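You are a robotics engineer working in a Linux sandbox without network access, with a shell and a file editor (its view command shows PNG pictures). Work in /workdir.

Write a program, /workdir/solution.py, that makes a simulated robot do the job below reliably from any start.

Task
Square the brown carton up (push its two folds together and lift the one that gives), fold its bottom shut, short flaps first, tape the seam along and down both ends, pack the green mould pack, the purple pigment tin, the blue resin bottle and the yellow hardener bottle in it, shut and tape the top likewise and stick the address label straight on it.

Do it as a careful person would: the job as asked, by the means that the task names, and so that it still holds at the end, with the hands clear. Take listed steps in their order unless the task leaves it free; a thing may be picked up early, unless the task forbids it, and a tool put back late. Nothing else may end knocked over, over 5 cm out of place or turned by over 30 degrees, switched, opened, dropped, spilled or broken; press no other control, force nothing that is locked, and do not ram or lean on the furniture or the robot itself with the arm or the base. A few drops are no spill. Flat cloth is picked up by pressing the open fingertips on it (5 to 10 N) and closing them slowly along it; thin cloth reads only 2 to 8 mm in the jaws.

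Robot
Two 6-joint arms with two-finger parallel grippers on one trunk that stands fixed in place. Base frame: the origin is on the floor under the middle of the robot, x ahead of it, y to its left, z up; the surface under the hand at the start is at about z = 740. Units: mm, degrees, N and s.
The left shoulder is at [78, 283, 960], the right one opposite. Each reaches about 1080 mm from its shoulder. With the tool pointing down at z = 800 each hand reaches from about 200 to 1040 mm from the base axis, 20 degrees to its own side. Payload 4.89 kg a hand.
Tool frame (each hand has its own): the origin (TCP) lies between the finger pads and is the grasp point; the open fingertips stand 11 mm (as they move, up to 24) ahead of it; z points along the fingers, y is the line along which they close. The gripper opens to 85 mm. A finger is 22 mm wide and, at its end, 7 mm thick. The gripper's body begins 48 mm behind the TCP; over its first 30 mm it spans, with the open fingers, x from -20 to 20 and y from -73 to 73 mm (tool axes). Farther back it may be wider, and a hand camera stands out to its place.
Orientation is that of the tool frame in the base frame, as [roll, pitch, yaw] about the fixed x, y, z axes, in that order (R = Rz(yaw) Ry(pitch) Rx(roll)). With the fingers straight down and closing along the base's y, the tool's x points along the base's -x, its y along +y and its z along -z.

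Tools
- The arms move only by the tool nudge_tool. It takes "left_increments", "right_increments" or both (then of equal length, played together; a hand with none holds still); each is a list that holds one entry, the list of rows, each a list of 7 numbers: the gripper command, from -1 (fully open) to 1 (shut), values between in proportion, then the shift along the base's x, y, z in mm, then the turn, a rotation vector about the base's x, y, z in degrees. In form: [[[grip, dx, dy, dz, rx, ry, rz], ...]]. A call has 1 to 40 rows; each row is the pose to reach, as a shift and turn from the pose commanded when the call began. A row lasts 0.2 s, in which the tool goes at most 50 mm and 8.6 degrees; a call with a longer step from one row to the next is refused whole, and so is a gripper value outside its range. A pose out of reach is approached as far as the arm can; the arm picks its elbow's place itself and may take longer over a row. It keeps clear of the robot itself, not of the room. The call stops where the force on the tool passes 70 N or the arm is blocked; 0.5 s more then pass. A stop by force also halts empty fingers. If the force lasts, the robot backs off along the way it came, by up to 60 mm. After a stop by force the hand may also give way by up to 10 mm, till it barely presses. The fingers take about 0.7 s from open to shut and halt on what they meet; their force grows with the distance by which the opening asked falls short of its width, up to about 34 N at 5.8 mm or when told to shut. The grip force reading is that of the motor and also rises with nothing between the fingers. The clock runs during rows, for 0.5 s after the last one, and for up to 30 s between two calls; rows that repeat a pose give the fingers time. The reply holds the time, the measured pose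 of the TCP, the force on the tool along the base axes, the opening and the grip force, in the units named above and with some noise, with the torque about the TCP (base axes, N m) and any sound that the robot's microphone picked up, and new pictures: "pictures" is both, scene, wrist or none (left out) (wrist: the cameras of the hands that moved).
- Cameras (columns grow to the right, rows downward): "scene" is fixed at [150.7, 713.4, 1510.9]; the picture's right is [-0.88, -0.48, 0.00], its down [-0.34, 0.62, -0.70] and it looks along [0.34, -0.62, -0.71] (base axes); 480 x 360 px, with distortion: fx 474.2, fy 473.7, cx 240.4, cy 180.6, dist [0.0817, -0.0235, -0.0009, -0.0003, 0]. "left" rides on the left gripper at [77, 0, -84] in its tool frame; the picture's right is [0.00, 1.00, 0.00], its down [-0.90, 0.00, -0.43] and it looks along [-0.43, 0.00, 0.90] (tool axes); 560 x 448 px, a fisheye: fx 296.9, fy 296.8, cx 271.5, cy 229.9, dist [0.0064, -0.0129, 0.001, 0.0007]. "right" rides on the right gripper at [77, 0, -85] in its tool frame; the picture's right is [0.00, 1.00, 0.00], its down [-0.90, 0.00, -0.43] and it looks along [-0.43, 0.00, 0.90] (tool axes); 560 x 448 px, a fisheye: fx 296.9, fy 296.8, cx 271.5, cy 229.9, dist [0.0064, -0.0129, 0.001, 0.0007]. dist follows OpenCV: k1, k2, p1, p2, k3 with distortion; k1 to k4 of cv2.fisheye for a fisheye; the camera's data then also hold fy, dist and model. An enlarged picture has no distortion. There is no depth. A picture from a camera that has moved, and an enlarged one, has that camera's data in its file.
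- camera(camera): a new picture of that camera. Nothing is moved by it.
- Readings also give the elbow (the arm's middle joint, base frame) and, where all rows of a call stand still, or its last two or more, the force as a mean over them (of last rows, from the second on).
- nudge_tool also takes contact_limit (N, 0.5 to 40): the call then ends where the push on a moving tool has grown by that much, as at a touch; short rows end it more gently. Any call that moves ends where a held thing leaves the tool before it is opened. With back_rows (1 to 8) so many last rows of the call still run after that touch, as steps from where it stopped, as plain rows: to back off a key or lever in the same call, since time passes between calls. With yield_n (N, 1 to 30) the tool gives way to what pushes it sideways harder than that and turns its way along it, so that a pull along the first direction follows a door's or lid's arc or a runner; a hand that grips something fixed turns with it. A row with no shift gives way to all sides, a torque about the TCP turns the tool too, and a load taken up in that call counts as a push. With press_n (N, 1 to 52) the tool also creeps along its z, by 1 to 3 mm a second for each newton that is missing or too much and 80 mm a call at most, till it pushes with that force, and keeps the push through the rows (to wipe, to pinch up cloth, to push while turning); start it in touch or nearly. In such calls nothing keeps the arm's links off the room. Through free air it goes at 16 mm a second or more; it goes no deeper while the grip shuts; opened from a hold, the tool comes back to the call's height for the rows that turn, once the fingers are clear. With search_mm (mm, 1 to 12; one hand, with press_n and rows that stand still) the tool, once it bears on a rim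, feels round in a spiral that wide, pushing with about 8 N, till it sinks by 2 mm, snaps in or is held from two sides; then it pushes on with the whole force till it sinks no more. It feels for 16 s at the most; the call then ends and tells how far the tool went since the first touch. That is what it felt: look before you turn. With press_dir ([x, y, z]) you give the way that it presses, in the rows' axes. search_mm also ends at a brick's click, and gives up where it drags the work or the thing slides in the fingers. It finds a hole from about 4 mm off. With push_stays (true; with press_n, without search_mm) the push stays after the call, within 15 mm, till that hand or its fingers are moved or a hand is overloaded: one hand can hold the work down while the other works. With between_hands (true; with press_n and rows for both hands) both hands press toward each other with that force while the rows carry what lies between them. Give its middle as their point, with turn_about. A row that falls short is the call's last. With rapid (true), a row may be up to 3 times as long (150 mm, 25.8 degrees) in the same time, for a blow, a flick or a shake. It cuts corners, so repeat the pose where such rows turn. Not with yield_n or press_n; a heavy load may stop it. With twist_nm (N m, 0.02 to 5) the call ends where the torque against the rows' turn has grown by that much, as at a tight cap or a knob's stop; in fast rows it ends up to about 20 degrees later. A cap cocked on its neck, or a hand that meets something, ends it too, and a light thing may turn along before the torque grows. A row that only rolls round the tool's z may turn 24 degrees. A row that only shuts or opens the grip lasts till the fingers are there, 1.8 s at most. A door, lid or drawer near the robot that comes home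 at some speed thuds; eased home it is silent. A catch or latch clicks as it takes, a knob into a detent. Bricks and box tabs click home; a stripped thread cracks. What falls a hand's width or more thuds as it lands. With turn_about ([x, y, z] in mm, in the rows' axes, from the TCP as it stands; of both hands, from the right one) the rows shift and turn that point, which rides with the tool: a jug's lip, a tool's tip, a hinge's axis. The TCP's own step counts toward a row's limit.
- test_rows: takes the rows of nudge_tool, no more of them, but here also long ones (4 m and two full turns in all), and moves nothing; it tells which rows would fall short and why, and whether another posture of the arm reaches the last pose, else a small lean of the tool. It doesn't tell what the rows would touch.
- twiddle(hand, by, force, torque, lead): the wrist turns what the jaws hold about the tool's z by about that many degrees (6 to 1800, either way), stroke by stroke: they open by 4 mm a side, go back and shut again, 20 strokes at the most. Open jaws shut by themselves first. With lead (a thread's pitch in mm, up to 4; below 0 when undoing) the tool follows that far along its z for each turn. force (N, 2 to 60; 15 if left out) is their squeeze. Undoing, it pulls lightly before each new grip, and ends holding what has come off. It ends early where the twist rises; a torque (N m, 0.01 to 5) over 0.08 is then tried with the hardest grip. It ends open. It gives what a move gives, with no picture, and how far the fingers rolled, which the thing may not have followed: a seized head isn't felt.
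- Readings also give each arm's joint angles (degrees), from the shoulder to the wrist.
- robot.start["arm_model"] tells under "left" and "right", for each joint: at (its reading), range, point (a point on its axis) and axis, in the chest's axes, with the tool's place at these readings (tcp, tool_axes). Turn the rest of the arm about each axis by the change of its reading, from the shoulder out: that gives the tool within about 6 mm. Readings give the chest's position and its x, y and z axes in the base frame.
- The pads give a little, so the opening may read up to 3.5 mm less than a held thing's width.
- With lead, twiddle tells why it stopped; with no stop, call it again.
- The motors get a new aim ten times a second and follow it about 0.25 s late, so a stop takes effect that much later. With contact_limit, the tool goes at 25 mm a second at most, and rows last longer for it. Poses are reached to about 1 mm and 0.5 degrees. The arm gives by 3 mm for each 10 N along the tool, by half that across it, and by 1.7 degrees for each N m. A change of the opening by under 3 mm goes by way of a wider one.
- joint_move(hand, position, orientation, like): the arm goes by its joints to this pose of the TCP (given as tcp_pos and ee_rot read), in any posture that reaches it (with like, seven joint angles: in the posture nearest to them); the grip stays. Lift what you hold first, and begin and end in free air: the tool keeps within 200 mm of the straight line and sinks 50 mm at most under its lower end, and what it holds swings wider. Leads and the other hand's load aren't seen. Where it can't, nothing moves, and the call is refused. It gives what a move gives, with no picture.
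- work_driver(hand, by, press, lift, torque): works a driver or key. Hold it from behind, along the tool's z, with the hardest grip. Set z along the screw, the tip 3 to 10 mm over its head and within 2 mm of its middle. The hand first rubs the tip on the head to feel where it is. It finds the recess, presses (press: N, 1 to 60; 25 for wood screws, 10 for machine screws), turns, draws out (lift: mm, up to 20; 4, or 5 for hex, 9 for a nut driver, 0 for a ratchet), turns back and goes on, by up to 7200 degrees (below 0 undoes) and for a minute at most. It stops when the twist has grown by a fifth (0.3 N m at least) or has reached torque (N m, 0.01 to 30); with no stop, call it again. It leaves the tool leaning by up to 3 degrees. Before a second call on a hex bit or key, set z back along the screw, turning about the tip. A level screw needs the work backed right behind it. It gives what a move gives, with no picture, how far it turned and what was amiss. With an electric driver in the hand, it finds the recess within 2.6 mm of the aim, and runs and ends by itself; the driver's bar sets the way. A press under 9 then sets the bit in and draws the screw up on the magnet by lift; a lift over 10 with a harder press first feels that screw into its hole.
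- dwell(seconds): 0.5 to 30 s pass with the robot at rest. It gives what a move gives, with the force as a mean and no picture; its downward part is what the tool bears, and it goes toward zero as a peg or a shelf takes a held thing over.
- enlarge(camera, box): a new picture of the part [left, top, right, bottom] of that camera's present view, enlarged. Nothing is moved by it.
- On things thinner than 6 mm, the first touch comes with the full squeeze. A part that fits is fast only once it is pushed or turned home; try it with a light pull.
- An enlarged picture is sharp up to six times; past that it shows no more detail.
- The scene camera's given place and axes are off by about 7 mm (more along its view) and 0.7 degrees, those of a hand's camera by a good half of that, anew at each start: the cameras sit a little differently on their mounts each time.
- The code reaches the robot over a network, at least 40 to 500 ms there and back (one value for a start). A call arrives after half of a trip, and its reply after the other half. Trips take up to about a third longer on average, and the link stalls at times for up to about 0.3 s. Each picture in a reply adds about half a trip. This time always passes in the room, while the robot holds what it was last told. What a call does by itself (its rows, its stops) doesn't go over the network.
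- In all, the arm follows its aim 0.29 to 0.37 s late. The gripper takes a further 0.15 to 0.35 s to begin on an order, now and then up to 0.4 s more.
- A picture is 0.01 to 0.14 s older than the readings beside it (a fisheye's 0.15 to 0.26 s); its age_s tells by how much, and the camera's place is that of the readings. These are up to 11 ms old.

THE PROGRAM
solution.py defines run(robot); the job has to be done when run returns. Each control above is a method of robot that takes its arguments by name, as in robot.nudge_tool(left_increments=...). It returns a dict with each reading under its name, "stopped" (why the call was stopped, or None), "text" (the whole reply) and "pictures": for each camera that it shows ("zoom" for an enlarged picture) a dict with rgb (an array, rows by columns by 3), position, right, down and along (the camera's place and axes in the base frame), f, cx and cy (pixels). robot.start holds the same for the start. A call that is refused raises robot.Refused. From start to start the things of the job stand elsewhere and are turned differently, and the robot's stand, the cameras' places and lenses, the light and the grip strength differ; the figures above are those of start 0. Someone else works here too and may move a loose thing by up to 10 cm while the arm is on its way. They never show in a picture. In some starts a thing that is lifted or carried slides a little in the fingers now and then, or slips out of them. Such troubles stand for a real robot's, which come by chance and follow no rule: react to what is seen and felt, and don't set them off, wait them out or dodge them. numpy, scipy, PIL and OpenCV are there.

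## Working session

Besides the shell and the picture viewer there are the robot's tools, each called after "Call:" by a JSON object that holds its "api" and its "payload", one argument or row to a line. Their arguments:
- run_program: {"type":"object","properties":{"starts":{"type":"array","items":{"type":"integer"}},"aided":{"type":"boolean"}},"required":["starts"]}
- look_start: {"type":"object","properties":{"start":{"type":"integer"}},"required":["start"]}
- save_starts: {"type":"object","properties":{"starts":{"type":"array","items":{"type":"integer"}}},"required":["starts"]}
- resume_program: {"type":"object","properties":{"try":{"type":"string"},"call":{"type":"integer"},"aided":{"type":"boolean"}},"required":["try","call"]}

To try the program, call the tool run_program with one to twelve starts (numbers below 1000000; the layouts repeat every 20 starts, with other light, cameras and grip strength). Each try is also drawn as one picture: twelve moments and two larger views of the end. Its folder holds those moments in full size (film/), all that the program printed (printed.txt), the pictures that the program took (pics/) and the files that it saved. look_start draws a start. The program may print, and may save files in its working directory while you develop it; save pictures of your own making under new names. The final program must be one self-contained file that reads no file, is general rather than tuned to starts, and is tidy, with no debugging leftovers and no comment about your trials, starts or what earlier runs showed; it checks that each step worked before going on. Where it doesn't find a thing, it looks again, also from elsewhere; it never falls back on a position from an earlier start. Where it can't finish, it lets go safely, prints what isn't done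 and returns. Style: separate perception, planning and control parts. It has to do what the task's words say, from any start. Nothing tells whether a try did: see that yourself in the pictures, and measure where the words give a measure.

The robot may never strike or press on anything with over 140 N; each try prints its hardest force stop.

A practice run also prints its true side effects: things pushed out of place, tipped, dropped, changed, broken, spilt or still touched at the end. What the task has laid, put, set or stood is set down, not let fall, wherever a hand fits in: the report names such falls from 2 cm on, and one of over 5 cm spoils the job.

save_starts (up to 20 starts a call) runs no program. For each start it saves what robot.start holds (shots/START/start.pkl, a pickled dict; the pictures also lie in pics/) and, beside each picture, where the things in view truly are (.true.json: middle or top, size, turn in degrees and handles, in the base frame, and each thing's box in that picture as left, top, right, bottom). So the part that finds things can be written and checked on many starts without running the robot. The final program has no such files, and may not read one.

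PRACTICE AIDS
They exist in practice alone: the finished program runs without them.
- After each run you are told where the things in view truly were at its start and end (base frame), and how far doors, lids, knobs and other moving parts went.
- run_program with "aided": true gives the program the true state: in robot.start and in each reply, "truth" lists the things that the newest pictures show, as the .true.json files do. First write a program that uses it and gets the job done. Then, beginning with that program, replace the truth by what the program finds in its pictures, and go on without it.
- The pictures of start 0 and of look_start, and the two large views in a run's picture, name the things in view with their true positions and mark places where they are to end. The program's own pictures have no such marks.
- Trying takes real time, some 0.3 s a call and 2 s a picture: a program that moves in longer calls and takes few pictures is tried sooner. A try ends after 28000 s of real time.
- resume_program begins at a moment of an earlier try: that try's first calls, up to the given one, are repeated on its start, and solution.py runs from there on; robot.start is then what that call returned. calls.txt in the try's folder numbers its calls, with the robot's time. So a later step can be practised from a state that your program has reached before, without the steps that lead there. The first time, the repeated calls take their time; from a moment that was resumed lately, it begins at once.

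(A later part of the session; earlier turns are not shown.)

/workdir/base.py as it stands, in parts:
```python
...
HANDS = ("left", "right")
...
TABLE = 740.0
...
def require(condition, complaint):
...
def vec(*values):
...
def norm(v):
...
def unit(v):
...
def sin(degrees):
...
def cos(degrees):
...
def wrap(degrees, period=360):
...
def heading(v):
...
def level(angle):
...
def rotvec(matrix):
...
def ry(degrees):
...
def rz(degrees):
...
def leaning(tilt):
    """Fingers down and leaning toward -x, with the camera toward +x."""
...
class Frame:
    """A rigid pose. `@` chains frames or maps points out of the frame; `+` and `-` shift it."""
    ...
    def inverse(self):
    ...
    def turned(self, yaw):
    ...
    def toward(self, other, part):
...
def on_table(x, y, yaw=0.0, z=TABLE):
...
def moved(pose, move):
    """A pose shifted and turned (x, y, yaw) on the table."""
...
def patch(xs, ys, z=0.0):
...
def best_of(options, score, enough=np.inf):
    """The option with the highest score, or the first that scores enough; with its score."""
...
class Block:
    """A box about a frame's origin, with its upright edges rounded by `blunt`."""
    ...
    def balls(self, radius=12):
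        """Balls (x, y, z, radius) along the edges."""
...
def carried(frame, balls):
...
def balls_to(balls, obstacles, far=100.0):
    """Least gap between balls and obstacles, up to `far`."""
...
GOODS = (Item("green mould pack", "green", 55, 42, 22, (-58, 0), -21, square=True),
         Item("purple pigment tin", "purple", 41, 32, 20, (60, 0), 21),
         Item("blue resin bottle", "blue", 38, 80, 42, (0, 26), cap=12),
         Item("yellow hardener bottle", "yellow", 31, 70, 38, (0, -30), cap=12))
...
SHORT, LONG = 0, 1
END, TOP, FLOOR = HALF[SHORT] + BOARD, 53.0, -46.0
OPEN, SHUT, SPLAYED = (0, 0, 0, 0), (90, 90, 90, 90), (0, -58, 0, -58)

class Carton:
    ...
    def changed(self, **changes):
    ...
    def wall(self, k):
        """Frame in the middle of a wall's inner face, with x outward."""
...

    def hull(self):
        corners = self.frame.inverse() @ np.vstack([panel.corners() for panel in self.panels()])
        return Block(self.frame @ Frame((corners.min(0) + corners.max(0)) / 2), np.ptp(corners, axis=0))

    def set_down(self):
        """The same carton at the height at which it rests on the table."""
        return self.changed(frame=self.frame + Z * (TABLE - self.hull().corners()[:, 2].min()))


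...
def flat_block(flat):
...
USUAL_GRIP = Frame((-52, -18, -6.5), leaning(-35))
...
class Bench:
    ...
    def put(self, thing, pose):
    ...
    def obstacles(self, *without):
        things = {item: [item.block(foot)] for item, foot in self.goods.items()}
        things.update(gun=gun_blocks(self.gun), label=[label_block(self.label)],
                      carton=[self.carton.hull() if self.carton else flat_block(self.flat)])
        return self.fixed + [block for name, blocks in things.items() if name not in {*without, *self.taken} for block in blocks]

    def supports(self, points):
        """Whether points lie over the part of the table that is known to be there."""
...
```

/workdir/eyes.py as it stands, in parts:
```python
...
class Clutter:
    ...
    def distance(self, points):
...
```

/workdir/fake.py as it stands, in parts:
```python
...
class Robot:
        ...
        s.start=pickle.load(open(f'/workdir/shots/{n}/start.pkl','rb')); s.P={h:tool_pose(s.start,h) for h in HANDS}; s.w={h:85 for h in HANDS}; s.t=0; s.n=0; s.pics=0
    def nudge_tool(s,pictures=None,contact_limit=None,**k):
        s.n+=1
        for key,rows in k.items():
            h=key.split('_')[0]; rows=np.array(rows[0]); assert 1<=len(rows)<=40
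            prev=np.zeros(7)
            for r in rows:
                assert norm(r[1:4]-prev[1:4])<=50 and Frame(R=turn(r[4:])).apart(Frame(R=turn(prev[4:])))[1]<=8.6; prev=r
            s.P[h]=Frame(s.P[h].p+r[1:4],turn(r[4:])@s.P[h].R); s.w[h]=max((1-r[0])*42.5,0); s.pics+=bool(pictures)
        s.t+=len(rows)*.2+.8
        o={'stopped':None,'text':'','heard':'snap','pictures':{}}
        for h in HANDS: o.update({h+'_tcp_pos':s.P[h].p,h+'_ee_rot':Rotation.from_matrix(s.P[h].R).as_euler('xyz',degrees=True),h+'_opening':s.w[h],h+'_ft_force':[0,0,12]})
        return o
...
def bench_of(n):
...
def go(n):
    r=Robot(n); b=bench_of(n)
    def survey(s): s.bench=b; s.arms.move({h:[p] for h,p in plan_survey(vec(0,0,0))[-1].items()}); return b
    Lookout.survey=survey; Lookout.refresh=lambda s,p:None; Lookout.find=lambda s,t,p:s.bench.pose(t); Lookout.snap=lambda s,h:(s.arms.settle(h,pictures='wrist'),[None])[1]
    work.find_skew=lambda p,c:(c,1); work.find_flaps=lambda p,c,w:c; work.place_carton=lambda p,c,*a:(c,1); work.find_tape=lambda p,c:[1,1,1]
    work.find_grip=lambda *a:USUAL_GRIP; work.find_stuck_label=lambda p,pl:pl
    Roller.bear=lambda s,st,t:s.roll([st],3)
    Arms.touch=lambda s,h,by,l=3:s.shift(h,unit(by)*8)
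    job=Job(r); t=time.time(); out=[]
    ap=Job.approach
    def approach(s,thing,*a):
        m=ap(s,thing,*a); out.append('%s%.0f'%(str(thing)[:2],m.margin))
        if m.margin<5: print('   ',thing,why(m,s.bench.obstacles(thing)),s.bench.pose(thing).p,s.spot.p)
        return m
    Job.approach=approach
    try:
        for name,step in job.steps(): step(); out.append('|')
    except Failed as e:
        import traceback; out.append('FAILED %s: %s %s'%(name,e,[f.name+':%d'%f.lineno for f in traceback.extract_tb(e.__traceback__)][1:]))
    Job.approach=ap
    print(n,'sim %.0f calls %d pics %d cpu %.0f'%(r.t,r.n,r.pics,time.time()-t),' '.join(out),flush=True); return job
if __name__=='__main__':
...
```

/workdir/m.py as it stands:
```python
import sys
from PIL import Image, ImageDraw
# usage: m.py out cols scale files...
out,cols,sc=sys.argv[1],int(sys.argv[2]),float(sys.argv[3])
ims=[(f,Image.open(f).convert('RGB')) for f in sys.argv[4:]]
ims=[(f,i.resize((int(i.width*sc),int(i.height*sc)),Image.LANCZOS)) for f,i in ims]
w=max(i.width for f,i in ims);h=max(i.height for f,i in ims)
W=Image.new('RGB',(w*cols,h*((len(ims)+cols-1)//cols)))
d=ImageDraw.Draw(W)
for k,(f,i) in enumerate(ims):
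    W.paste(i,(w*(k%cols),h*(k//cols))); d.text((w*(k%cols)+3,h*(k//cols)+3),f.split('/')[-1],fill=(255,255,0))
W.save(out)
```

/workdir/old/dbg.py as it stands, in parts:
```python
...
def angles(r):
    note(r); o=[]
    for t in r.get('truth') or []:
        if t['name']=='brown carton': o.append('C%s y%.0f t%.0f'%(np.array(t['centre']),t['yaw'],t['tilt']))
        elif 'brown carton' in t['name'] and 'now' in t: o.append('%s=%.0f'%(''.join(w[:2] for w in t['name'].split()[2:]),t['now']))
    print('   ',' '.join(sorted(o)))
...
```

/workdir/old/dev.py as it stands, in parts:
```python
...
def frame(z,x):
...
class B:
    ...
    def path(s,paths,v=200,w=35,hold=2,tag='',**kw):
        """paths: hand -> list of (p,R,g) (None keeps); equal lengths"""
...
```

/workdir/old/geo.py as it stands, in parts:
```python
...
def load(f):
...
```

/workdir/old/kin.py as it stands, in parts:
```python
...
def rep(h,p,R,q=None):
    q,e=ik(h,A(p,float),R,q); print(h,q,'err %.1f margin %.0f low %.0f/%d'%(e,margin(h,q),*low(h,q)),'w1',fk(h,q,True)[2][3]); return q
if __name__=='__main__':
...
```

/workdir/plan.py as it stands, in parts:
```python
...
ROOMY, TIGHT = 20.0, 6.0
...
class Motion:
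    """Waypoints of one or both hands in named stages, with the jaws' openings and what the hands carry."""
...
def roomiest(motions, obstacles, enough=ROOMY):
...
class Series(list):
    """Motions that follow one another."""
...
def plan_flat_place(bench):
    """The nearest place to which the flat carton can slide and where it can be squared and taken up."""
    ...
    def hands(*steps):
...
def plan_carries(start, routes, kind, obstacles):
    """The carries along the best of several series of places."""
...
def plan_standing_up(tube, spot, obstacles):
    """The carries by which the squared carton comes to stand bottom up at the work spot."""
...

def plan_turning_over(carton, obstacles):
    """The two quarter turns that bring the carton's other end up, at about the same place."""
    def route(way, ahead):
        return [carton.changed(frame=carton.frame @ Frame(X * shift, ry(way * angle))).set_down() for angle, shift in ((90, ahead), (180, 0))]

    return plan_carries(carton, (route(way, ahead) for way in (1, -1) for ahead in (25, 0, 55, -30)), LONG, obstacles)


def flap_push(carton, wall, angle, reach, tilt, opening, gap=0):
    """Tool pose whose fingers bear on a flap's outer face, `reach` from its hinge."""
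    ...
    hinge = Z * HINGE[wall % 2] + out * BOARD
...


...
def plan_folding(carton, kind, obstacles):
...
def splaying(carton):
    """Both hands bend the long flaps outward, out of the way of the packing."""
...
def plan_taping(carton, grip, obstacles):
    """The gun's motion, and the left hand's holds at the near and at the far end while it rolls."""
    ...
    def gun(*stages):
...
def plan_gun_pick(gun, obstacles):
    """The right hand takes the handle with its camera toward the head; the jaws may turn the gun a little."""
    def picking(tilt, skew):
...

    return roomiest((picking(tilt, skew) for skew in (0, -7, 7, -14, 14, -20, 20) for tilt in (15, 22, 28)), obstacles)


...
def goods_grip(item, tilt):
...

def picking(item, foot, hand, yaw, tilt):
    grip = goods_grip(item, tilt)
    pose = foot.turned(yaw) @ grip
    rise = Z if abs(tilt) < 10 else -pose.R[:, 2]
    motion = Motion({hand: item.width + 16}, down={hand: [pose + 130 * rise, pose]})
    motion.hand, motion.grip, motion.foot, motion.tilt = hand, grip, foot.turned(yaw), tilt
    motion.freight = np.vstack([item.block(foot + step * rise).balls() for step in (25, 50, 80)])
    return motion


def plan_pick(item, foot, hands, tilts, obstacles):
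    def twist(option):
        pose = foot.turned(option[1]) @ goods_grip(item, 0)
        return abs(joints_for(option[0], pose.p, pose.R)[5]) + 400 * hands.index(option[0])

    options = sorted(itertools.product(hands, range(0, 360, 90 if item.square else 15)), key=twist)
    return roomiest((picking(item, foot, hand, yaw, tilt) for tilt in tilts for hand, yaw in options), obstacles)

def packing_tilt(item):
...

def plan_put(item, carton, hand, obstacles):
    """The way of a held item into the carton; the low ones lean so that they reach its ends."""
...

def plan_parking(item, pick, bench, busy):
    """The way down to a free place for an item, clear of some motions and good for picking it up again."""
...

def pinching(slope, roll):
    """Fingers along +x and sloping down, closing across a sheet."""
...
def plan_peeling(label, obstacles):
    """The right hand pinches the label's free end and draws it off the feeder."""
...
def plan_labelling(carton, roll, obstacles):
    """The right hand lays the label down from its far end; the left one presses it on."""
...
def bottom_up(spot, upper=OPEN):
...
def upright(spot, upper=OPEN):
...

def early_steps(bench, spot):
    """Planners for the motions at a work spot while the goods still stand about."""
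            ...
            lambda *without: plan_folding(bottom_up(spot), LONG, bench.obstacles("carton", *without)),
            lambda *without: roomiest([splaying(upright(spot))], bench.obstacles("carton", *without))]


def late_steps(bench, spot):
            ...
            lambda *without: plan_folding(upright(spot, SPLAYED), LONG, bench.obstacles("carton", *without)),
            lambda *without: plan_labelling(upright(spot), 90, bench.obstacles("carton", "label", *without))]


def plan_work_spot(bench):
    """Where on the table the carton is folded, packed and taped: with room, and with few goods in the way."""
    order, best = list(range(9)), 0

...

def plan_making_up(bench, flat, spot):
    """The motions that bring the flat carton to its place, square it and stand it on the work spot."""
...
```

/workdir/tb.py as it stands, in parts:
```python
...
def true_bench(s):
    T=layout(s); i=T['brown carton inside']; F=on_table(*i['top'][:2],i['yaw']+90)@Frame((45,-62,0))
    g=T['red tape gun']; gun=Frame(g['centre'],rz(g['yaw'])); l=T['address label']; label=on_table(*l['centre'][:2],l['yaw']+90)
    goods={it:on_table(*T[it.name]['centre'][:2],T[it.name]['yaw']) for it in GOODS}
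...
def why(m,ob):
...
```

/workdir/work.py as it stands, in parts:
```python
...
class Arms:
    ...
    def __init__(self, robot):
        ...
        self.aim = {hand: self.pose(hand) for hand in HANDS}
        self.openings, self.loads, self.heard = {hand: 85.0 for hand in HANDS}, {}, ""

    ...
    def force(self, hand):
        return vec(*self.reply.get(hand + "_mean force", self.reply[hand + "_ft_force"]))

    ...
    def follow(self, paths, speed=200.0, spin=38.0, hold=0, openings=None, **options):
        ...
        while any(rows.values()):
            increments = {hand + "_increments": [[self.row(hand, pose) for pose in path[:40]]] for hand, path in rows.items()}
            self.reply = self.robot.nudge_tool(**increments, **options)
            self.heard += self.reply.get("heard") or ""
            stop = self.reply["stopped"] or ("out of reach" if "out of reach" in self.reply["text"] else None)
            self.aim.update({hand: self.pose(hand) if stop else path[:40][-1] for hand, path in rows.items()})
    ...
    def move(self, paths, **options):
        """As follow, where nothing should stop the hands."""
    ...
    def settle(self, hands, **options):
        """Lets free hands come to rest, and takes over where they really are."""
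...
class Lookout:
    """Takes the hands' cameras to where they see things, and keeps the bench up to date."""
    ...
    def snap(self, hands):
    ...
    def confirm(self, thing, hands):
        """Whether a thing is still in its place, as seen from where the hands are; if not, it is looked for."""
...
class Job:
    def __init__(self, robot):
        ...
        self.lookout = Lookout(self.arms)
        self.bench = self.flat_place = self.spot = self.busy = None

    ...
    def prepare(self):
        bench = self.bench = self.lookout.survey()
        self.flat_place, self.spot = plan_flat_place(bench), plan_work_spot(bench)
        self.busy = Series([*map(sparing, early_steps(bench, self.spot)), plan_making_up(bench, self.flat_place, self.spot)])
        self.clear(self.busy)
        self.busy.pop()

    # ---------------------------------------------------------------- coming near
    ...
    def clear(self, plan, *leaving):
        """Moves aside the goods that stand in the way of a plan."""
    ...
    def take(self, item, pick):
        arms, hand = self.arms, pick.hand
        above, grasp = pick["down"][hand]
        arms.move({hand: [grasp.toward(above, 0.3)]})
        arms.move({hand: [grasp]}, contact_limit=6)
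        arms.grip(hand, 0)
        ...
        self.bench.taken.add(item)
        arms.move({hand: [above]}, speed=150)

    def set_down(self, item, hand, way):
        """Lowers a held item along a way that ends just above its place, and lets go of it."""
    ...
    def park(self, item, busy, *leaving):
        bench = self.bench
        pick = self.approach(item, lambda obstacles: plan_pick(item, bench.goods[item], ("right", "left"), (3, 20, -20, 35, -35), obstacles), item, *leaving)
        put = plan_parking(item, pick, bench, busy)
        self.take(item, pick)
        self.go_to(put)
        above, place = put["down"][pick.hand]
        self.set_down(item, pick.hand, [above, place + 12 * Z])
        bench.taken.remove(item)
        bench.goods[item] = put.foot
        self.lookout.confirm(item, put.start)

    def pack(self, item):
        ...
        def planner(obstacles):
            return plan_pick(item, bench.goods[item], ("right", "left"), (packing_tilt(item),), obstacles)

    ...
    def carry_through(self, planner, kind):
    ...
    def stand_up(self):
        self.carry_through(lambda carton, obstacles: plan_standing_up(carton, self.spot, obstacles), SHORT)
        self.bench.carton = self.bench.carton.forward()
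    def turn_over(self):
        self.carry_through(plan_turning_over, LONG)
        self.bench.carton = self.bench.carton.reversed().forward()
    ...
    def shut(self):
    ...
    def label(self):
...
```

```bash
cd /workdir && python3 - <<'EOF'
s=open('base.py').read()
old=s[s.index('    def hull(self):'):s.index('    def set_down(self):')]
s=s.replace(old,'''    def hull(self, panels=None):
        corners = self.frame.inverse() @ np.vstack([panel.corners() for panel in panels or self.panels()])
        return Block(self.frame @ Frame((corners.min(0) + corners.max(0)) / 2), np.ptp(corners, axis=0))

    def blocks(self):
        """The carton as an obstacle: its body and its upper flaps."""
        panels = self.panels()
        return [self.hull(panels[:4] + panels[8:]), *panels[4:8]]

''')
s=s.replace("carton=[self.carton.hull() if self.carton else flat_block(self.flat)])","carton=self.carton.blocks() if self.carton else [flat_block(self.flat)])")
s=s.replace("OPEN, SHUT, SPLAYED = (0, 0, 0, 0), (90, 90, 90, 90), (0, -58, 0, -58)","OPEN, FOLDED, SHUT, SPLAYED = (0, 0, 0, 0), (86, 42, 86, 42), (90, 90, 90, 90), (0, -58, 0, -58)")
open('base.py','w').write(s)

s=open('plan.py').read()
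s=s.replace('''    return roomiest((picking(tilt, skew) for skew in (0, -7, 7, -14, 14, -20, 20) for tilt in (15, 22, 28)), obstacles)
''','''    straight = roomiest((picking(tilt, 0) for tilt in (15, 22, 28, 8)), obstacles)
    if straight.margin >= TIGHT:
        return straight
    return roomiest((picking(tilt, skew) for skew in (0, -7, 7, -14, 14, -20, 20) for tilt in (15, 22, 28)), obstacles, 12)
''')
old=s[s.index('def picking(item'):s.index('def plan_pick(')]
s=s.replace(old,'''def picking(item, foot, hand, yaw, tilt):
    """The way to an item: from above, along the leaning fingers or, with the greatest lean, nearly level."""
    grip, foot = goods_grip(item, tilt), foot.turned(yaw)
    pose, slope = foot @ grip, np.interp(abs(tilt), (10, 20, 35, 40), (0, 20, 35, 75))
    out = unit(-pose.R[:, 2] * (1, 1, 0))
    shifts = [45 * (out * sin(slope) + Z * cos(slope)) + step * (out * sin(slope / 2) + Z * cos(slope / 2)) for step in (85, 0)]
    motion = Motion({hand: item.width + 16}, down={hand: [pose + shifts[0], pose + shifts[1], pose]})
    motion.hand, motion.grip, motion.foot, motion.tilt = hand, grip, foot, tilt
    motion.freight = np.vstack([item.block(foot + shift).balls() for shift in (shifts[1] / 2, shifts[1], np.mean(shifts, 0))])
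    return motion


''')
old=s[s.index('def plan_parking('):s.index('def pinching(')]
s=s.replace(old,'''def plan_parking(item, pick, bench, spot, busy):
    """The way down to a free place for an item, clear of some motions and good for packing it from there."""
    obstacles, low = bench.obstacles(item), busy.balls
    later, low = bench.obstacles(item, "carton") + upright(spot, SPLAYED).blocks(), low[low[:, 2] - low[:, 3] < TABLE + 140]

    def room(place):
        block = item.block(place)
        if not bench.supports(block.corners()):
            return -np.inf
        free = min(balls_to(low, [block]), balls_to(block.balls(), obstacles + later[-5:]) - 15)
        if free > TIGHT:
            free = min(free, picking(item, place, pick.hand, 0, pick.tilt).room(obstacles))
        return min(free, picking(item, place, pick.hand, 0, 0).room(later)) if free > TIGHT else free

    moves = itertools.product(range(-400, 401, 20), range(-400, 401, 20), (0, 90, -90))
    moves = sorted(moves, key=lambda move: np.hypot(*move[:2]) + abs(move[2]))
    place, margin = best_of((moved(pick.foot, move) for move in moves), room, 18)
    require(margin > 2, f"there is no room to move the {item} aside")
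    return picking(item, place, pick.hand, 0, pick.tilt)


''')
s=s.replace('''            lambda *without: roomiest([splaying(upright(spot))], bench.obstacles("carton", *without))]
''','''            lambda *without: roomiest([splaying(upright(spot))], bench.obstacles("carton", *without)),
            lambda *without: plan_gun_pick(bench.gun, bench.obstacles("carton", "gun", *without) + bottom_up(spot, FOLDED).blocks())]
''')
s=s.replace('''            lambda *without: plan_labelling(upright(spot), 90, bench.obstacles("carton", "label", *without))]
''','''            lambda *without: plan_peeling(bench.label, bench.obstacles("carton", "label", *without) + upright(spot, SHUT).blocks()),
            lambda *without: plan_labelling(upright(spot), 90, bench.obstacles("carton", "label", *without))]
''')
s=s.replace("order, best = list(range(9)), 0","order, best = list(range(11)), 0")
open('plan.py','w').write(s)

s=open('work.py').read()
s=s.replace('''        above, grasp = pick["down"][hand]
        arms.move({hand: [grasp.toward(above, 0.3)]})
''','''        above, near, grasp = pick["down"][hand]
        arms.move({hand: [near]})
''')
s=s.replace("arms.move({hand: [above]}, speed=150)","arms.move({hand: [near, above]}, speed=150)")
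s=s.replace("(3, 20, -20, 35, -35)","(3, 20, -20, 35, -35, 40, -40)")
s=s.replace("plan_parking(item, pick, bench, busy)","plan_parking(item, pick, bench, self.spot, busy)")
s=s.replace('''        above, place = put["down"][pick.hand]
        self.set_down(item, pick.hand, [above, place + 12 * Z])
''','''        above, near, place = put["down"][pick.hand]
        self.set_down(item, pick.hand, [above, near, place + 12 * Z])
''')
s=s.replace("        self.lookout.confirm(item, put.start)\n","        self.lookout.confirm(item, put.start)\n")
open('work.py','w').write(s)
EOF
export OMP_NUM_THREADS=1; (timeout 570 python3 fake.py 1 3 4 5 6 7  > /tmp/a.txt 2>&1 &  timeout 570 python3 fake.py 9 11 13 15 16 > /tmp/b.txt 2>&1; wait); cat /tmp/a.txt /tmp/b.txt
```

```text
1 sim 709 calls 346 pics 77 cpu 96 gr29 bl24 | ca24 ca25 | ca18 ca21 | ca26 ca45 | gu16 | ca22 ca25 | ca45 | gr8 | pu16 | bl32 | ye17 | ca26 ca45 | gu45 | la24 |
3 sim 684 calls 332 pics 75 cpu 39 pu20 | ca30 ca20 | ca23 ca24 | ca26 ca45 | gu11 | ca32 ca21 | ca45 | gr24 | pu30 | bl9 | ye28 | ca26 ca45 | gu45 | la24 |
   !! there is no room to turn the carton
   !! there is no room for the hands at the carton
    carton l lim-1(j2@0/22) self2 fore107 trunk10 table65 | r lim38(j2@0/22) self99 fore91 trunk10 table64 | mutual134 | ob -7 [104.  56.  58.] ball [544.  92. 778.   6.] [440.  30. 856.] [440.  30. 740.]
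   !! there is no room for the hands at the carton
    carton l lim-60(j4@17/18) self353 fore-57 trunk-132 table-82 | r lim-52(j4@17/18) self364 fore-59 trunk-132 table-82 | mutual-97 | ob 10 [109. 109.  50.] ball [455. 147. 804.   6.] [495.   30.  838.5] [440.  30. 740.]
   !! there is no room for the hands at the carton
    carton l lim-85(j3@16/27) self300 fore-63 trunk-106 table-264 | r lim27(j5@16/27) self336 fore28 trunk-37 table18 | mutual-94 | ob 70 [104.  56.  58.] ball [480.  41. 771.   6.] [495.   30.  838.5] [440.  30. 740.]
   !! there is no room for the hands at the carton
    carton l lim-56(j4@17/28) self501 fore2 trunk-10 table45 | r lim-42(j4@17/28) self505 fore-0 trunk-10 table45 | mutual-72 | ob -18 [126.  22.  36.] ball [385. 216. 788.  19.] [495.   30.  838.5] [440.  30. 740.]
4 sim 621 calls 293 pics 65 cpu 93 gr24 | ca10 | ca19 ca24 ca26 | ca21 ca45 | gu7 | ca-1 | ca-2000 | gr13 | pu21 | bl14 bl23 | ye24 ye31 | ca-2000 ca-144 | gu26 FAILED tape its top: there is no free way for the hands ['tape:519', 'lay_strip:498', 'travel:89', 'plan_trip:124']
    blue resin bottle r lim208(j2@0/6) self492 fore78 trunk100 table95 | ob 1 [ 14. 424. 330.] ball [705.  88. 773.  12.] [700.  83. 740.] [515.  55. 740.]
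5 sim 697 calls 336 pics 74 cpu 23 ye21 | ca14 | ca23 ca27 | ca26 ca45 | gu29 | ca24 ca22 | ca45 | gr14 | pu7 | bl1 bl24 | ye24 | ca26 ca45 | gu45 | la26 |
6 sim 752 calls 361 pics 81 cpu 85 bl45 | ca6 ca24 | ca19 ca25 ca18 | ca26 ca45 | gu21 | ca31 ca22 | ca45 | gr9 gr22 | pu30 | bl27 | ye45 | ca26 ca44 | gu45 | la16 |
7 sim 671 calls 327 pics 72 cpu 67 gr21 | ca17 | ca19 ca20 | ca21 ca45 | gu15 | ca30 ca16 | ca31 | gr21 | pu38 | bl26 | ye32 | ca21 ca42 | gu45 | la32 |
9 sim 700 calls 340 pics 74 cpu 109 bl42 ye25 | ca13 | ca18 ca16 | ca26 ca45 | gu23 | ca34 ca21 | ca45 | gr34 | pu45 | bl42 | ye45 | ca26 ca39 | gu45 | la5 |
11 sim 710 calls 350 pics 76 cpu 88 gr27 pu45 bl23 | ca16 | ca25 ca45 | ca26 ca45 | gu23 | ca45 ca22 | ca45 | gr40 | pu18 | bl24 | ye27 | ca26 ca45 | gu29 | la22 |
13 sim 2 calls 1 pics 0 cpu 28 FAILED find the things: there is no room on the table to work on the carton ['prepare:249', 'plan_work_spot:615', 'require:31']
15 sim 724 calls 358 pics 81 cpu 84 | ca6 ca16 | ca17 ca18 ca33 | ca26 ca45 | gu35 | ca18 ca23 | ca35 | ye45 gr8 gr29 | pu14 | bl26 | ye21 | ca26 ca25 | gu45 | la42 |
16 sim 652 calls 312 pics 70 cpu 5 | ca40 | ca38 ca45 | ca20 ca45 | gu21 | ca44 ca36 | ca45 | gr12 | pu21 | bl29 | ye24 | ca20 ca45 | gu45 | la29 |
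```

```bash
cd /workdir && python3 - <<'EOF'
s=open('plan.py').read()
s=s.replace("    if straight.margin >= TIGHT:\n        return straight","    if straight.ease >= TIGHT:\n        return straight")
open('plan.py','w').write(s)
EOF
cat > /tmp/q5.py <<'EOF'
import sys; sys.path.insert(0,'/workdir')
from fake import *
import plan
b=bench_of(13); print(b.label.p,b.label.yaw,b.gun.p)
for spot in (on_table(515,155,15),on_table(515,180,0),on_table(465,180,15),on_table(490,205,15),on_table(540,180,15)):
    st=late_steps(b,spot)+early_steps(b,spot); print(spot.p,[round(f(*GOODS).margin) for f in st])
ob=b.obstacles('carton','label',*GOODS)+upright(on_table(515,155,15),SHUT).blocks()
ro=plan.roomiest
def show(ms,o,*a):
    ms=list(ms)
    for m in ms: print(m.roll,round(m.room(o)),why(m,o))
    return ro(ms,o,*a)
plan.roomiest=show; plan_peeling(b.label,ob)
EOF
OMP_NUM_THREADS=1 python3 /tmp/q5.py; python3 m.py v/t.png 3 1 /tmp/cl11.png /tmp/cl13.png /tmp/cl15.png
```

```text
[674.8 -18.  740. ] -28.99275740663012 [557.2 433.  769. ]
[515. 155. 740.] [38, 17, 45, -17, 45, 38, 17, 17, 45, 45, 0]
[515. 180. 740.] [38, -26, 45, 14, 5, 38, 22, -26, 45, 45, -15]
[465. 180. 740.] [38, 11, 45, 20, 38, 38, 18, 11, 45, 45, -15]
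[490. 205. 740.] [38, 1, 45, 21, 42, 38, 9, 1, 45, 45, -24]
[540. 180. 740.] [38, 7, 45, 1, 45, 38, 16, 7, 45, 45, -8]
90 -59 r lim76(j4@9/10) self511 fore-30 trunk98 table66 | ob -18 [197. 137. 106.] ball [500.  79. 817.  19.]
-90 -18 r lim76(j4@9/10) self511 fore1 trunk98 table66 | ob -18 [197. 137. 106.] ball [500.  79. 817.  19.]
90 -40 r lim100(j4@9/10) self508 fore-20 trunk100 table88 | ob -18 [197. 137. 106.] ball [500.  79. 827.  19.]
-90 -18 r lim75(j5@9/10) self508 fore8 trunk100 table88 | ob -18 [197. 137. 106.] ball [500.  79. 827.  19.]
90 -20 r lim125(j4@9/10) self506 fore-10 trunk100 table97 | ob -18 [197. 137. 106.] ball [500.  79. 836.  19.]
-90 -18 r lim70(j5@9/10) self506 fore16 trunk100 table97 | ob -18 [197. 137. 106.] ball [500.  79. 836.  19.]
90 -17 r lim150(j4@9/10) self504 fore1 trunk100 table105 | ob -17 [197. 137. 106.] ball [501.  78. 845.  19.]
-90 -17 r lim68(j5@9/10) self504 fore25 trunk100 table105 | ob -17 [197. 137. 106.] ball [501.  78. 845.  19.]
```

View /workdir/v/t.png

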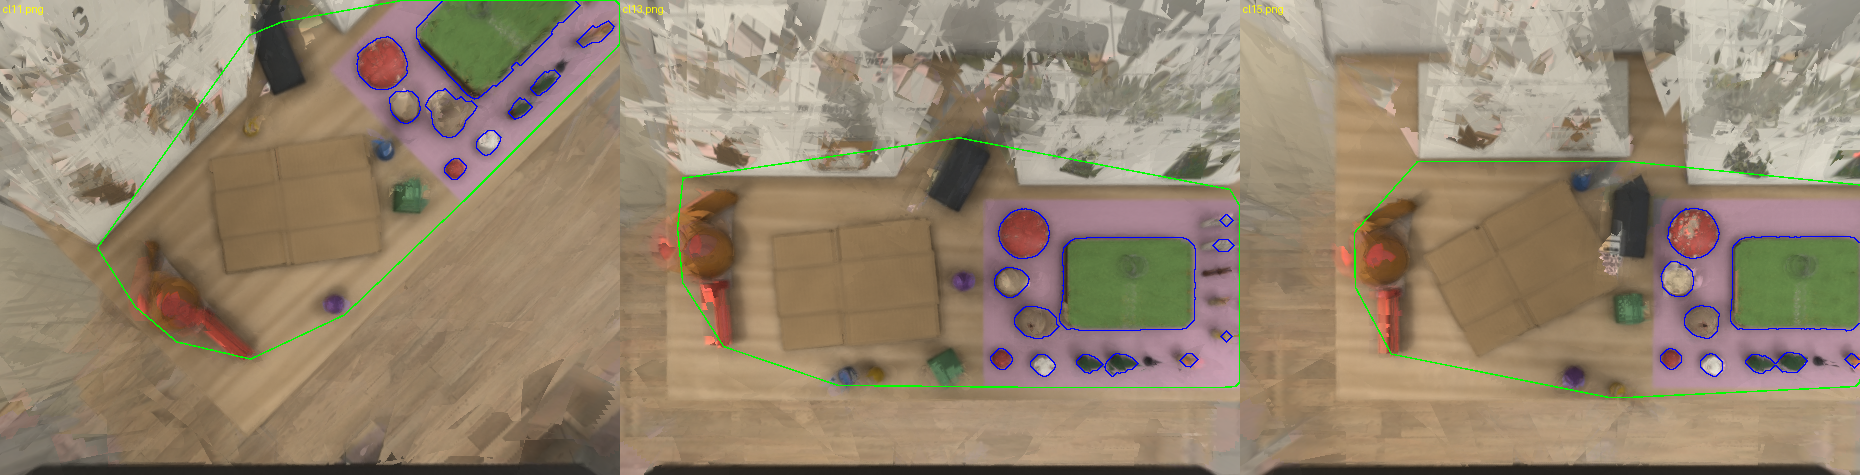

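```bash
cd /workdir && python3 - <<'EOF'
s=open('plan.py').read()
old=s[s.index('def plan_turning_over('):s.index('def flap_push(')]
s=s.replace(old,'''def plan_turning_over(carton, spot, obstacles):
    """The two quarter turns that bring the carton's other end up at a spot."""
    start = on_table(*carton.frame.p[:2], carton.frame.yaw)

    def route(way, ahead):
        return [carton.changed(frame=start.toward(spot, part) @ Frame(X * shift, ry(180 * way * part))).set_down() for part, shift in ((0.5, ahead), (1, 0))]

    return plan_carries(carton, (route(way, ahead) for way in (1, -1) for ahead in (25, 0, 55, -30)), LONG, obstacles)


''')
old=s[s.index('def early_steps('):s.index('def plan_making_up(')]
s=s.replace(old,'''def closing_steps(bench, carton):
    """Planners for the motions that shut and tape the carton's upper end."""
    folded = carton.changed(upper=FOLDED).blocks()
    return [lambda *without: plan_taping(carton, USUAL_GRIP, bench.obstacles("carton", "gun", *without)),
            lambda *without: plan_gun_pick(bench.gun, bench.obstacles("carton", "gun", *without) + folded),
            lambda *without: plan_folding(carton, SHORT, bench.obstacles("carton", *without)),
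            lambda *without: plan_folding(carton, LONG, bench.obstacles("carton", *without))]


def steps_before_packing(bench, bottom_spot, top_spot):
    return [lambda *without: plan_turning_over(bottom_up(bottom_spot, SHUT), top_spot, bench.obstacles("carton", *without)),
            lambda *without: roomiest([splaying(upright(top_spot))], bench.obstacles("carton", *without)),
            *closing_steps(bench, bottom_up(bottom_spot))]


def steps_at_top_spot(bench, spot):
    return [*closing_steps(bench, upright(spot, SPLAYED)), *steps_before_packing(bench, spot, spot)[:2],
            lambda *without: plan_peeling(bench.label, bench.obstacles("carton", "label", *without) + upright(spot, SHUT).blocks()),
            lambda *without: plan_labelling(upright(spot), 90, bench.obstacles("carton", "label", *without))]


def plan_spot(bench, steps_at, wish):
    """A place on the table near a wished one that has room for some steps, and few goods in the way."""
    order, best = list(range(len(steps_at(wish)))), 0

    def room(spot):
        nonlocal best
        steps, margin = steps_at(spot), np.inf
        for k in list(order):
            margin = min(margin, steps[k](*GOODS).margin)
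            if margin <= best:
                order.insert(0, order.pop(order.index(k)))
                break
        best = max(best, margin)
        return margin

    def cost(spot):
        zone = Block(spot @ Frame(10 * X), (290, 290, 100), 40)
        crowd = sum(zone.distance(foot.p) < item.width / 2 for item, foot in bench.goods.items())
        return norm(spot.p - wish.p) + 2.5 * abs(spot.yaw - wish.yaw) + 60 * crowd

    obstacles, outline = bench.obstacles("carton", *GOODS), Block(Frame((0, 0, 50)), (220, 170, 100)).balls(5)
    spots = [on_table(x, y, yaw) for x in range(390, 700, 25) for y in range(-95, 230, 25) for yaw in range(-45, 46, 15)]
    spots = (spot for spot in sorted(spots, key=cost)
             if bench.supports(spot @ patch((-100, 100), (-70, 70))) and balls_to(carried(spot, outline), obstacles) > 0)
    spot, margin = best_of(itertools.islice(spots, 400), room, 14)
    require(margin > 2, "there is no room on the table to work on the carton")
    return spot


def plan_spots(bench):
    """Where the carton's bottom is shut, and where it is packed and its top is shut."""
    top_spot = plan_spot(bench, lambda spot: steps_at_top_spot(bench, spot), on_table(515, 30))
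    return plan_spot(bench, lambda spot: steps_before_packing(bench, spot, top_spot), top_spot), top_spot


''')
open('plan.py','w').write(s)
s=open('work.py').read()
s=s.replace("self.bench = self.flat_place = self.spot = self.busy = None","self.bench = self.flat_place = self.bottom_spot = self.top_spot = self.busy = None")
s=s.replace('''        self.flat_place, self.spot = plan_flat_place(bench), plan_work_spot(bench)
        self.busy = Series([*map(sparing, early_steps(bench, self.spot)), plan_making_up(bench, self.flat_place, self.spot)])
        self.clear(self.busy)
        self.busy.pop()
''','''        self.flat_place, (self.bottom_spot, self.top_spot) = plan_flat_place(bench), plan_spots(bench)
        self.busy = Series(map(sparing, steps_before_packing(bench, self.bottom_spot, self.top_spot)))
        self.clear(Series([self.busy, plan_making_up(bench, self.flat_place, self.bottom_spot)]))
''')
s=s.replace("bench, self.spot, busy","bench, self.top_spot, busy").replace("plan_standing_up(carton, self.spot,","plan_standing_up(carton, self.bottom_spot,")
s=s.replace("self.carry_through(plan_turning_over, LONG)","self.carry_through(lambda carton, obstacles: plan_turning_over(carton, self.top_spot, obstacles), LONG)")
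open('work.py','w').write(s)
s=open('fake.py').read()
s=s.replace("s.spot.p)","s.top_spot.p)").replace("print(n,'sim","print(n,*[(*p.p[:2].round(),round(p.yaw)) for p in (job.bottom_spot,job.top_spot) if p],'sim").replace("(*p.p[:2].round(),round(p.yaw))","'%.0f,%.0f,%.0f'%(*p.p[:2],p.yaw)")
open('fake.py','w').write(s)
EOF
cat > dev.py <<'EOF'
"""dev harness: logs every call, keeps pictures with the truth, lets the truth overrule wrong perception"""
import sys,time,pickle,traceback,os
import work
from work import *
np.set_printoptions(precision=1,suppress=True,linewidth=200)
LOG=None; TR={}; STATE=dict(n=0,step='',job=None)
def log(*a):
    global LOG
    LOG=LOG or open('log.txt','w'); print(*a,file=LOG,flush=True)
def carton_truth(T):
    o=[]
    for t in T:
        if t['name']=='brown carton': o.append('C%s y%.0f t%.0f'%(np.array(t['centre']),t['yaw'],t['tilt']))
        elif 'brown carton' in t['name'] and 'now' in t: o.append('%s=%.0f'%(''.join(w[:2] for w in t['name'].split()[2:]),t['now']))
    return ' '.join(sorted(o))
def slim(b):
    return b and dict(flat=b.flat,gun=b.gun,label=b.label,goods={i.name:f for i,f in b.goods.items()},carton=b.carton,taken={str(t) for t in b.taken})
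class Spy:
    def __init__(s,robot): s.r=robot; s.start=robot.start; s.Refused=robot.Refused; s.keep(robot.start,'start')
    def keep(s,r,where):
        job=STATE['job']; T=r.get('truth') or []
        for t in T:
            old=TR.get(t['name'])
            if old and 'centre' in t and 'brown' not in t['name'] and (norm(vec(*old['centre'])-t['centre'])>4 or abs(old.get('tilt',0)-t.get('tilt',0))>5): log('   ** moved',t['name'],old['centre'],'->',t['centre'],'yaw',old.get('yaw'),t.get('yaw'),'tilt',t.get('tilt'))
            TR[t['name']]=t
        STATE['seen']={t['name']:t for t in T}
        if T: log('   truth',carton_truth(T))
        o=dict(r); o['pictures']={k:{**p,'rgb':cv2.imencode('.png',p['rgb'])[1]} for k,p in r['pictures'].items()}
        os.makedirs('snaps',exist_ok=True)
        pickle.dump(dict(reply=o,where=where,step=STATE['step'],bench=job and slim(job.bench),loads=job and dict(job.arms.loads),cameras=job and job.lookout.cameras),open('snaps/%03d.pkl'%STATE['n'],'wb'))
    def __getattr__(s,name):
        def call(**k):
            r=getattr(s.r,name)(**k); STATE['n']+=1
            st=[f for f in traceback.extract_stack() if f.filename.endswith('work.py') and f.name not in('follow','move','<lambda>','run')]
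            where='.'.join(f.name for f in st[-4:])+':%d'%max([f.lineno for f in st[-2:]] or [0])
            hs=[h for h in HANDS if h+'_increments' in k] or HANDS
            log('%d t%.0f %s'%(STATE['n'],r['clock'],where),*['%s%s F%s o%.1f'%(h[0],np.array(r[h+'_tcp_pos']).round().astype(int),np.array(r.get(h+'_mean force',r[h+'_ft_force'])),r[h+'_opening']) for h in hs],
                ('STOP '+r['stopped'][:70]) if r['stopped'] else '',('HEARD '+r['heard']) if r.get('heard') else '','UNREACH '+r['text'][-300:] if 'out of reach' in r['text'] else '')
            if r.get('pictures'): s.keep(r,where)
            return r
        return call
def true_pose(bench,thing,T):
    if thing=='gun': t=T.get('red tape gun'); return t and Frame(t['centre'],rz(t['yaw']))
    if thing=='label': t=T.get('address label'); return t and on_table(*t['centre'][:2],t['yaw']+90)
    if thing in GOODS: t=T.get(thing.name); return t and on_table(*t['centre'][:2],bench.goods[thing].yaw+wrap(t['yaw']-bench.goods[thing].yaw,90)*thing.square)
    t=T.get('brown carton')
    if t is None: return None
    if bench.carton is None: return on_table(*t['centre'][:2],t['yaw']+90)@Frame((0,-62,0))
    return true_carton(bench.carton,t).frame
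def true_carton(c,t):
    k=min((1,3),key=lambda k:norm(c.wall(k)@(1.75,0,0)-t['centre'])); w=c.wall(k)
    if abs(w.R[2,0])<.5: yaw=wrap(t['yaw']-heading(w.R[:,0]),90) if abs(w.R[2,1])<.5 else 0
    else: yaw=wrap(t['yaw']-heading(w.R[:,1]),90)
    c=c.changed(frame=moved(c.frame,(0,0,yaw)))
    return c.changed(frame=c.frame+(t['centre']-c.wall(k)@(1.75,0,0))*(1,1,0))
def install(overrule):
    find=Lookout.find
    def find2(s,thing,pictures):
        t0=time.process_time(); got=find(s,thing,pictures); true=true_pose(s.bench,thing,STATE['seen']); known=s.bench.pose(thing)
        def err(a,b): return 'None' if a is None or b is None else '%s %.1f'%((a.p-b.p)[:2],wrap(rotvec(a.R@b.R.T)[2],90)*(thing not in GOODS[1:]))
        log('   find',thing,'got-true',err(got,true),'| known-true',err(known,true),'| got-known',err(got,known),'%.1fs'%(time.process_time()-t0))
        if overrule and true is not None and (got is None or norm((got.p-true.p)[:2])>5): log('   !! OVERRULED'); return true
        return got
    Lookout.find=find2
    def wrapf(name,fmt):
        f=getattr(work,name)
        def g(*a,**k):
            r=f(*a,**k); log('   '+name,fmt(r,*a)); return r
        setattr(work,name,g)
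    wrapf('place_carton',lambda r,*a:'%s yaw %.1f score %.2f upper %s'%(r[0].frame.p,r[0].frame.yaw,r[1],r[0].upper))
    wrapf('find_skew',lambda r,*a:'%s yaw %.1f skew %.1f score %.2f'%(r[0].frame.p,r[0].frame.yaw,r[0].skew,r[1]))
    wrapf('find_tape',lambda r,*a:r)
    wrapf('find_grip',lambda r,*a:r and '%s %.1f'%(r.p,rotvec(r.R@leaning(0).T)[1]))
    wrapf('find_stuck_label',lambda r,p,place:r and '%s %.1f'%(place.inverse()@r.p,wrap(r.yaw-place.yaw,180)))
    ap=Job.approach
    def approach(s,thing,*a):
        m=ap(s,thing,*a); log('   approached',thing,'margin %.0f'%m.margin); return m
    Job.approach=approach
def play(robot,overrule=True,first=0,last=99,state=None,patch=None):
    install(overrule); robot=Spy(robot); job=STATE['job']=Job(robot)
    if patch: patch(job)
    if state:
        S=pickle.load(open(state,'rb')); b=S['bench']; names={i.name:i for i in GOODS}
        b.goods={names[i.name]:f for i,f in b.goods.items()}; b.taken={names.get(str(t),t) for t in b.taken}
        job.bench=job.lookout.bench=b; job.lookout.cameras=S['cameras']; vars(job).update(S['job']); job.arms.openings=S['openings']; job.arms.settle(HANDS,hold=3); first=S['k']
    for k,(name,step) in list(enumerate(job.steps()))[first:last]:
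        STATE['step']=name; log('=====',k,name,'after call',STATE['n'])
        if job.bench:
            job.bench.fixed[0].view.results={}
            pickle.dump(dict(k=k,bench=job.bench,cameras=job.lookout.cameras,openings=job.arms.openings,job={a:v for a,v in vars(job).items() if a not in('arms','lookout','bench')}),open('state%d.pkl'%k,'wb'))
        try: step()
        except Exception as e:
            log('FAILED',name,repr(e),traceback.format_exc()); print('FAILED',name,repr(e)[:200]); break
    else: print('ALL DONE')
    print('clock',job.arms.reply['clock'],'calls',STATE['n'])
    try: job.lookout.snap(HANDS)
    except Exception: pass
EOF
export OMP_NUM_THREADS=1; (timeout 570 python3 fake.py 13 4 0 > /tmp/a.txt 2>&1 &  timeout 570 python3 fake.py 10 12 14 17 18 19 > /tmp/b.txt 2>&1; wait); cat /tmp/a.txt /tmp/b.txt
```

```text
13 540,130,15 465,180,15 sim 739 calls 368 pics 81 cpu 116 gr35 pu24 bl20 ye45 | ca17 ca18 | ca18 ca35 | ca24 ca45 | gu17 | ca25 ca19 | ca45 | gr14 | pu23 | bl26 | ye34 | ca11 ca45 | gu36 | la20 |
4 440,-20,-15 440,30,0 sim 730 calls 362 pics 80 cpu 121 gr24 | ca10 | ca31 ca33 ca30 | ca26 ca45 | gu16 | ca37 ca30 | ca45 | gr13 | pu21 | bl18 bl29 | ye24 ye31 | ca21 ca45 | gu45 | la42 |
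   !! there is no room for the hands at the green mould pack
    green mould pack r lim309(j1@5/6) self493 fore120 trunk100 table80 | ob -8 [  4. 126.  65.] ball [615. -39. 897.  14.] [665. -31. 740.] [515.  30. 740.]
10 515,30,0 515,30,0 sim 736 calls 356 pics 79 cpu 59 pu23 bl35 | ca34 ca26 | ca20 ca20 | ca26 ca45 | gu37 | ca20 ca20 | ca44 | gr-8 gr23 | pu24 | bl20 | ye30 | ca26 ca45 | gu45 | la24 |
12 515,30,0 515,30,0 sim 705 calls 346 pics 77 cpu 44 gr26 ye20 | ca32 ca20 | ca30 ca33 | ca26 ca45 | gu45 | ca25 ca20 | ca45 | gr18 | pu31 | bl9 | ye21 | ca26 ca45 | gu45 | la42 |
14 515,130,15 515,130,15 sim 717 calls 360 pics 78 cpu 243 gr21 pu23 bl35 ye45 | ca21 | ca20 ca20 | ca25 ca45 | gu31 | ca28 ca20 | ca45 | gr34 | pu15 | bl21 | ye23 | ca25 ca43 | gu36 | la41 |
17 465,30,0 465,30,0 sim 681 calls 332 pics 75 cpu 29 ye30 | ca17 ca19 | ca23 ca38 | ca26 ca45 | gu40 | ca25 ca29 | ca45 | gr20 | pu8 | bl27 | ye20 | ca26 ca45 | gu45 | la40 |
18 540,105,15 515,130,15 sim 698 calls 344 pics 77 cpu 20 gr22 bl20 | ca23 ca17 | ca24 ca16 | ca26 ca45 | gu16 | ca27 ca27 | ca45 | gr13 | pu24 | bl25 | ye26 | ca25 ca45 | gu45 | la27 |
19 515,30,0 515,30,0 sim 707 calls 344 pics 77 cpu 69 gr21 bl26 | ca20 ca21 | ca16 ca43 | ca26 ca45 | gu31 | ca21 ca17 | ca31 | gr35 | pu45 | bl21 | ye20 | ca26 ca42 | gu45 | la45 |
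```

```bash
cd /workdir && python3 - <<'EOF'
s=open('plan.py').read()
s=s.replace('''def plan_put(''','''def plan_packing_pick(item, foot, obstacles):
    return plan_pick(item, foot, (packing_tilt(item),), obstacles)


def plan_put(''')
s=s.replace('''def plan_pick(item, foot, hands, tilts, obstacles):''','''def plan_pick(item, foot, tilts, obstacles):''')
s=s.replace('''+ 400 * hands.index(option[0])''','''+ 400 * (option[0] == "left")''').replace("itertools.product(hands, range(0, 360, 90","itertools.product(HANDS, range(0, 360, 90")
open('plan.py','w').write(s)
s=open('work.py').read()
s=s.replace('''        self.clear(Series([self.busy, plan_making_up(bench, self.flat_place, self.bottom_spot)]))
''','''        busy = Series([self.busy, plan_making_up(bench, self.flat_place, self.bottom_spot)])
        self.clear(busy)
        obstacles = bench.obstacles("carton", *GOODS) + upright(self.top_spot, SPLAYED).blocks()
        for item in GOODS:
            if plan_packing_pick(item, bench.goods[item], obstacles).margin < TIGHT:
                self.park(item, busy)
''')
s=s.replace('''plan_pick(item, bench.goods[item], ("right", "left"), (3, 20''','''plan_pick(item, bench.goods[item], (3, 20''')
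s=s.replace('''plan_pick(item, bench.goods[item], ("right", "left"), (packing_tilt(item),), obstacles)''','''plan_packing_pick(item, bench.goods[item], obstacles)''')
open('work.py','w').write(s)
EOF
cat > solution.py <<'EOF'
import sys; sys.path.insert(0,'/workdir')
import dev
def run(robot): dev.play(robot)
EOF
OMP_NUM_THREADS=1 python3 fake.py 10
```

```text
10 515,30,0 515,30,0 sim 734 calls 356 pics 79 cpu 58 pu23 bl35 gr19 | ca34 ca26 | ca20 ca25 | ca26 ca45 | gu37 | ca25 ca17 | ca44 | gr35 | pu24 | bl20 | ye30 | ca26 ca45 | gu45 | la24 |
```

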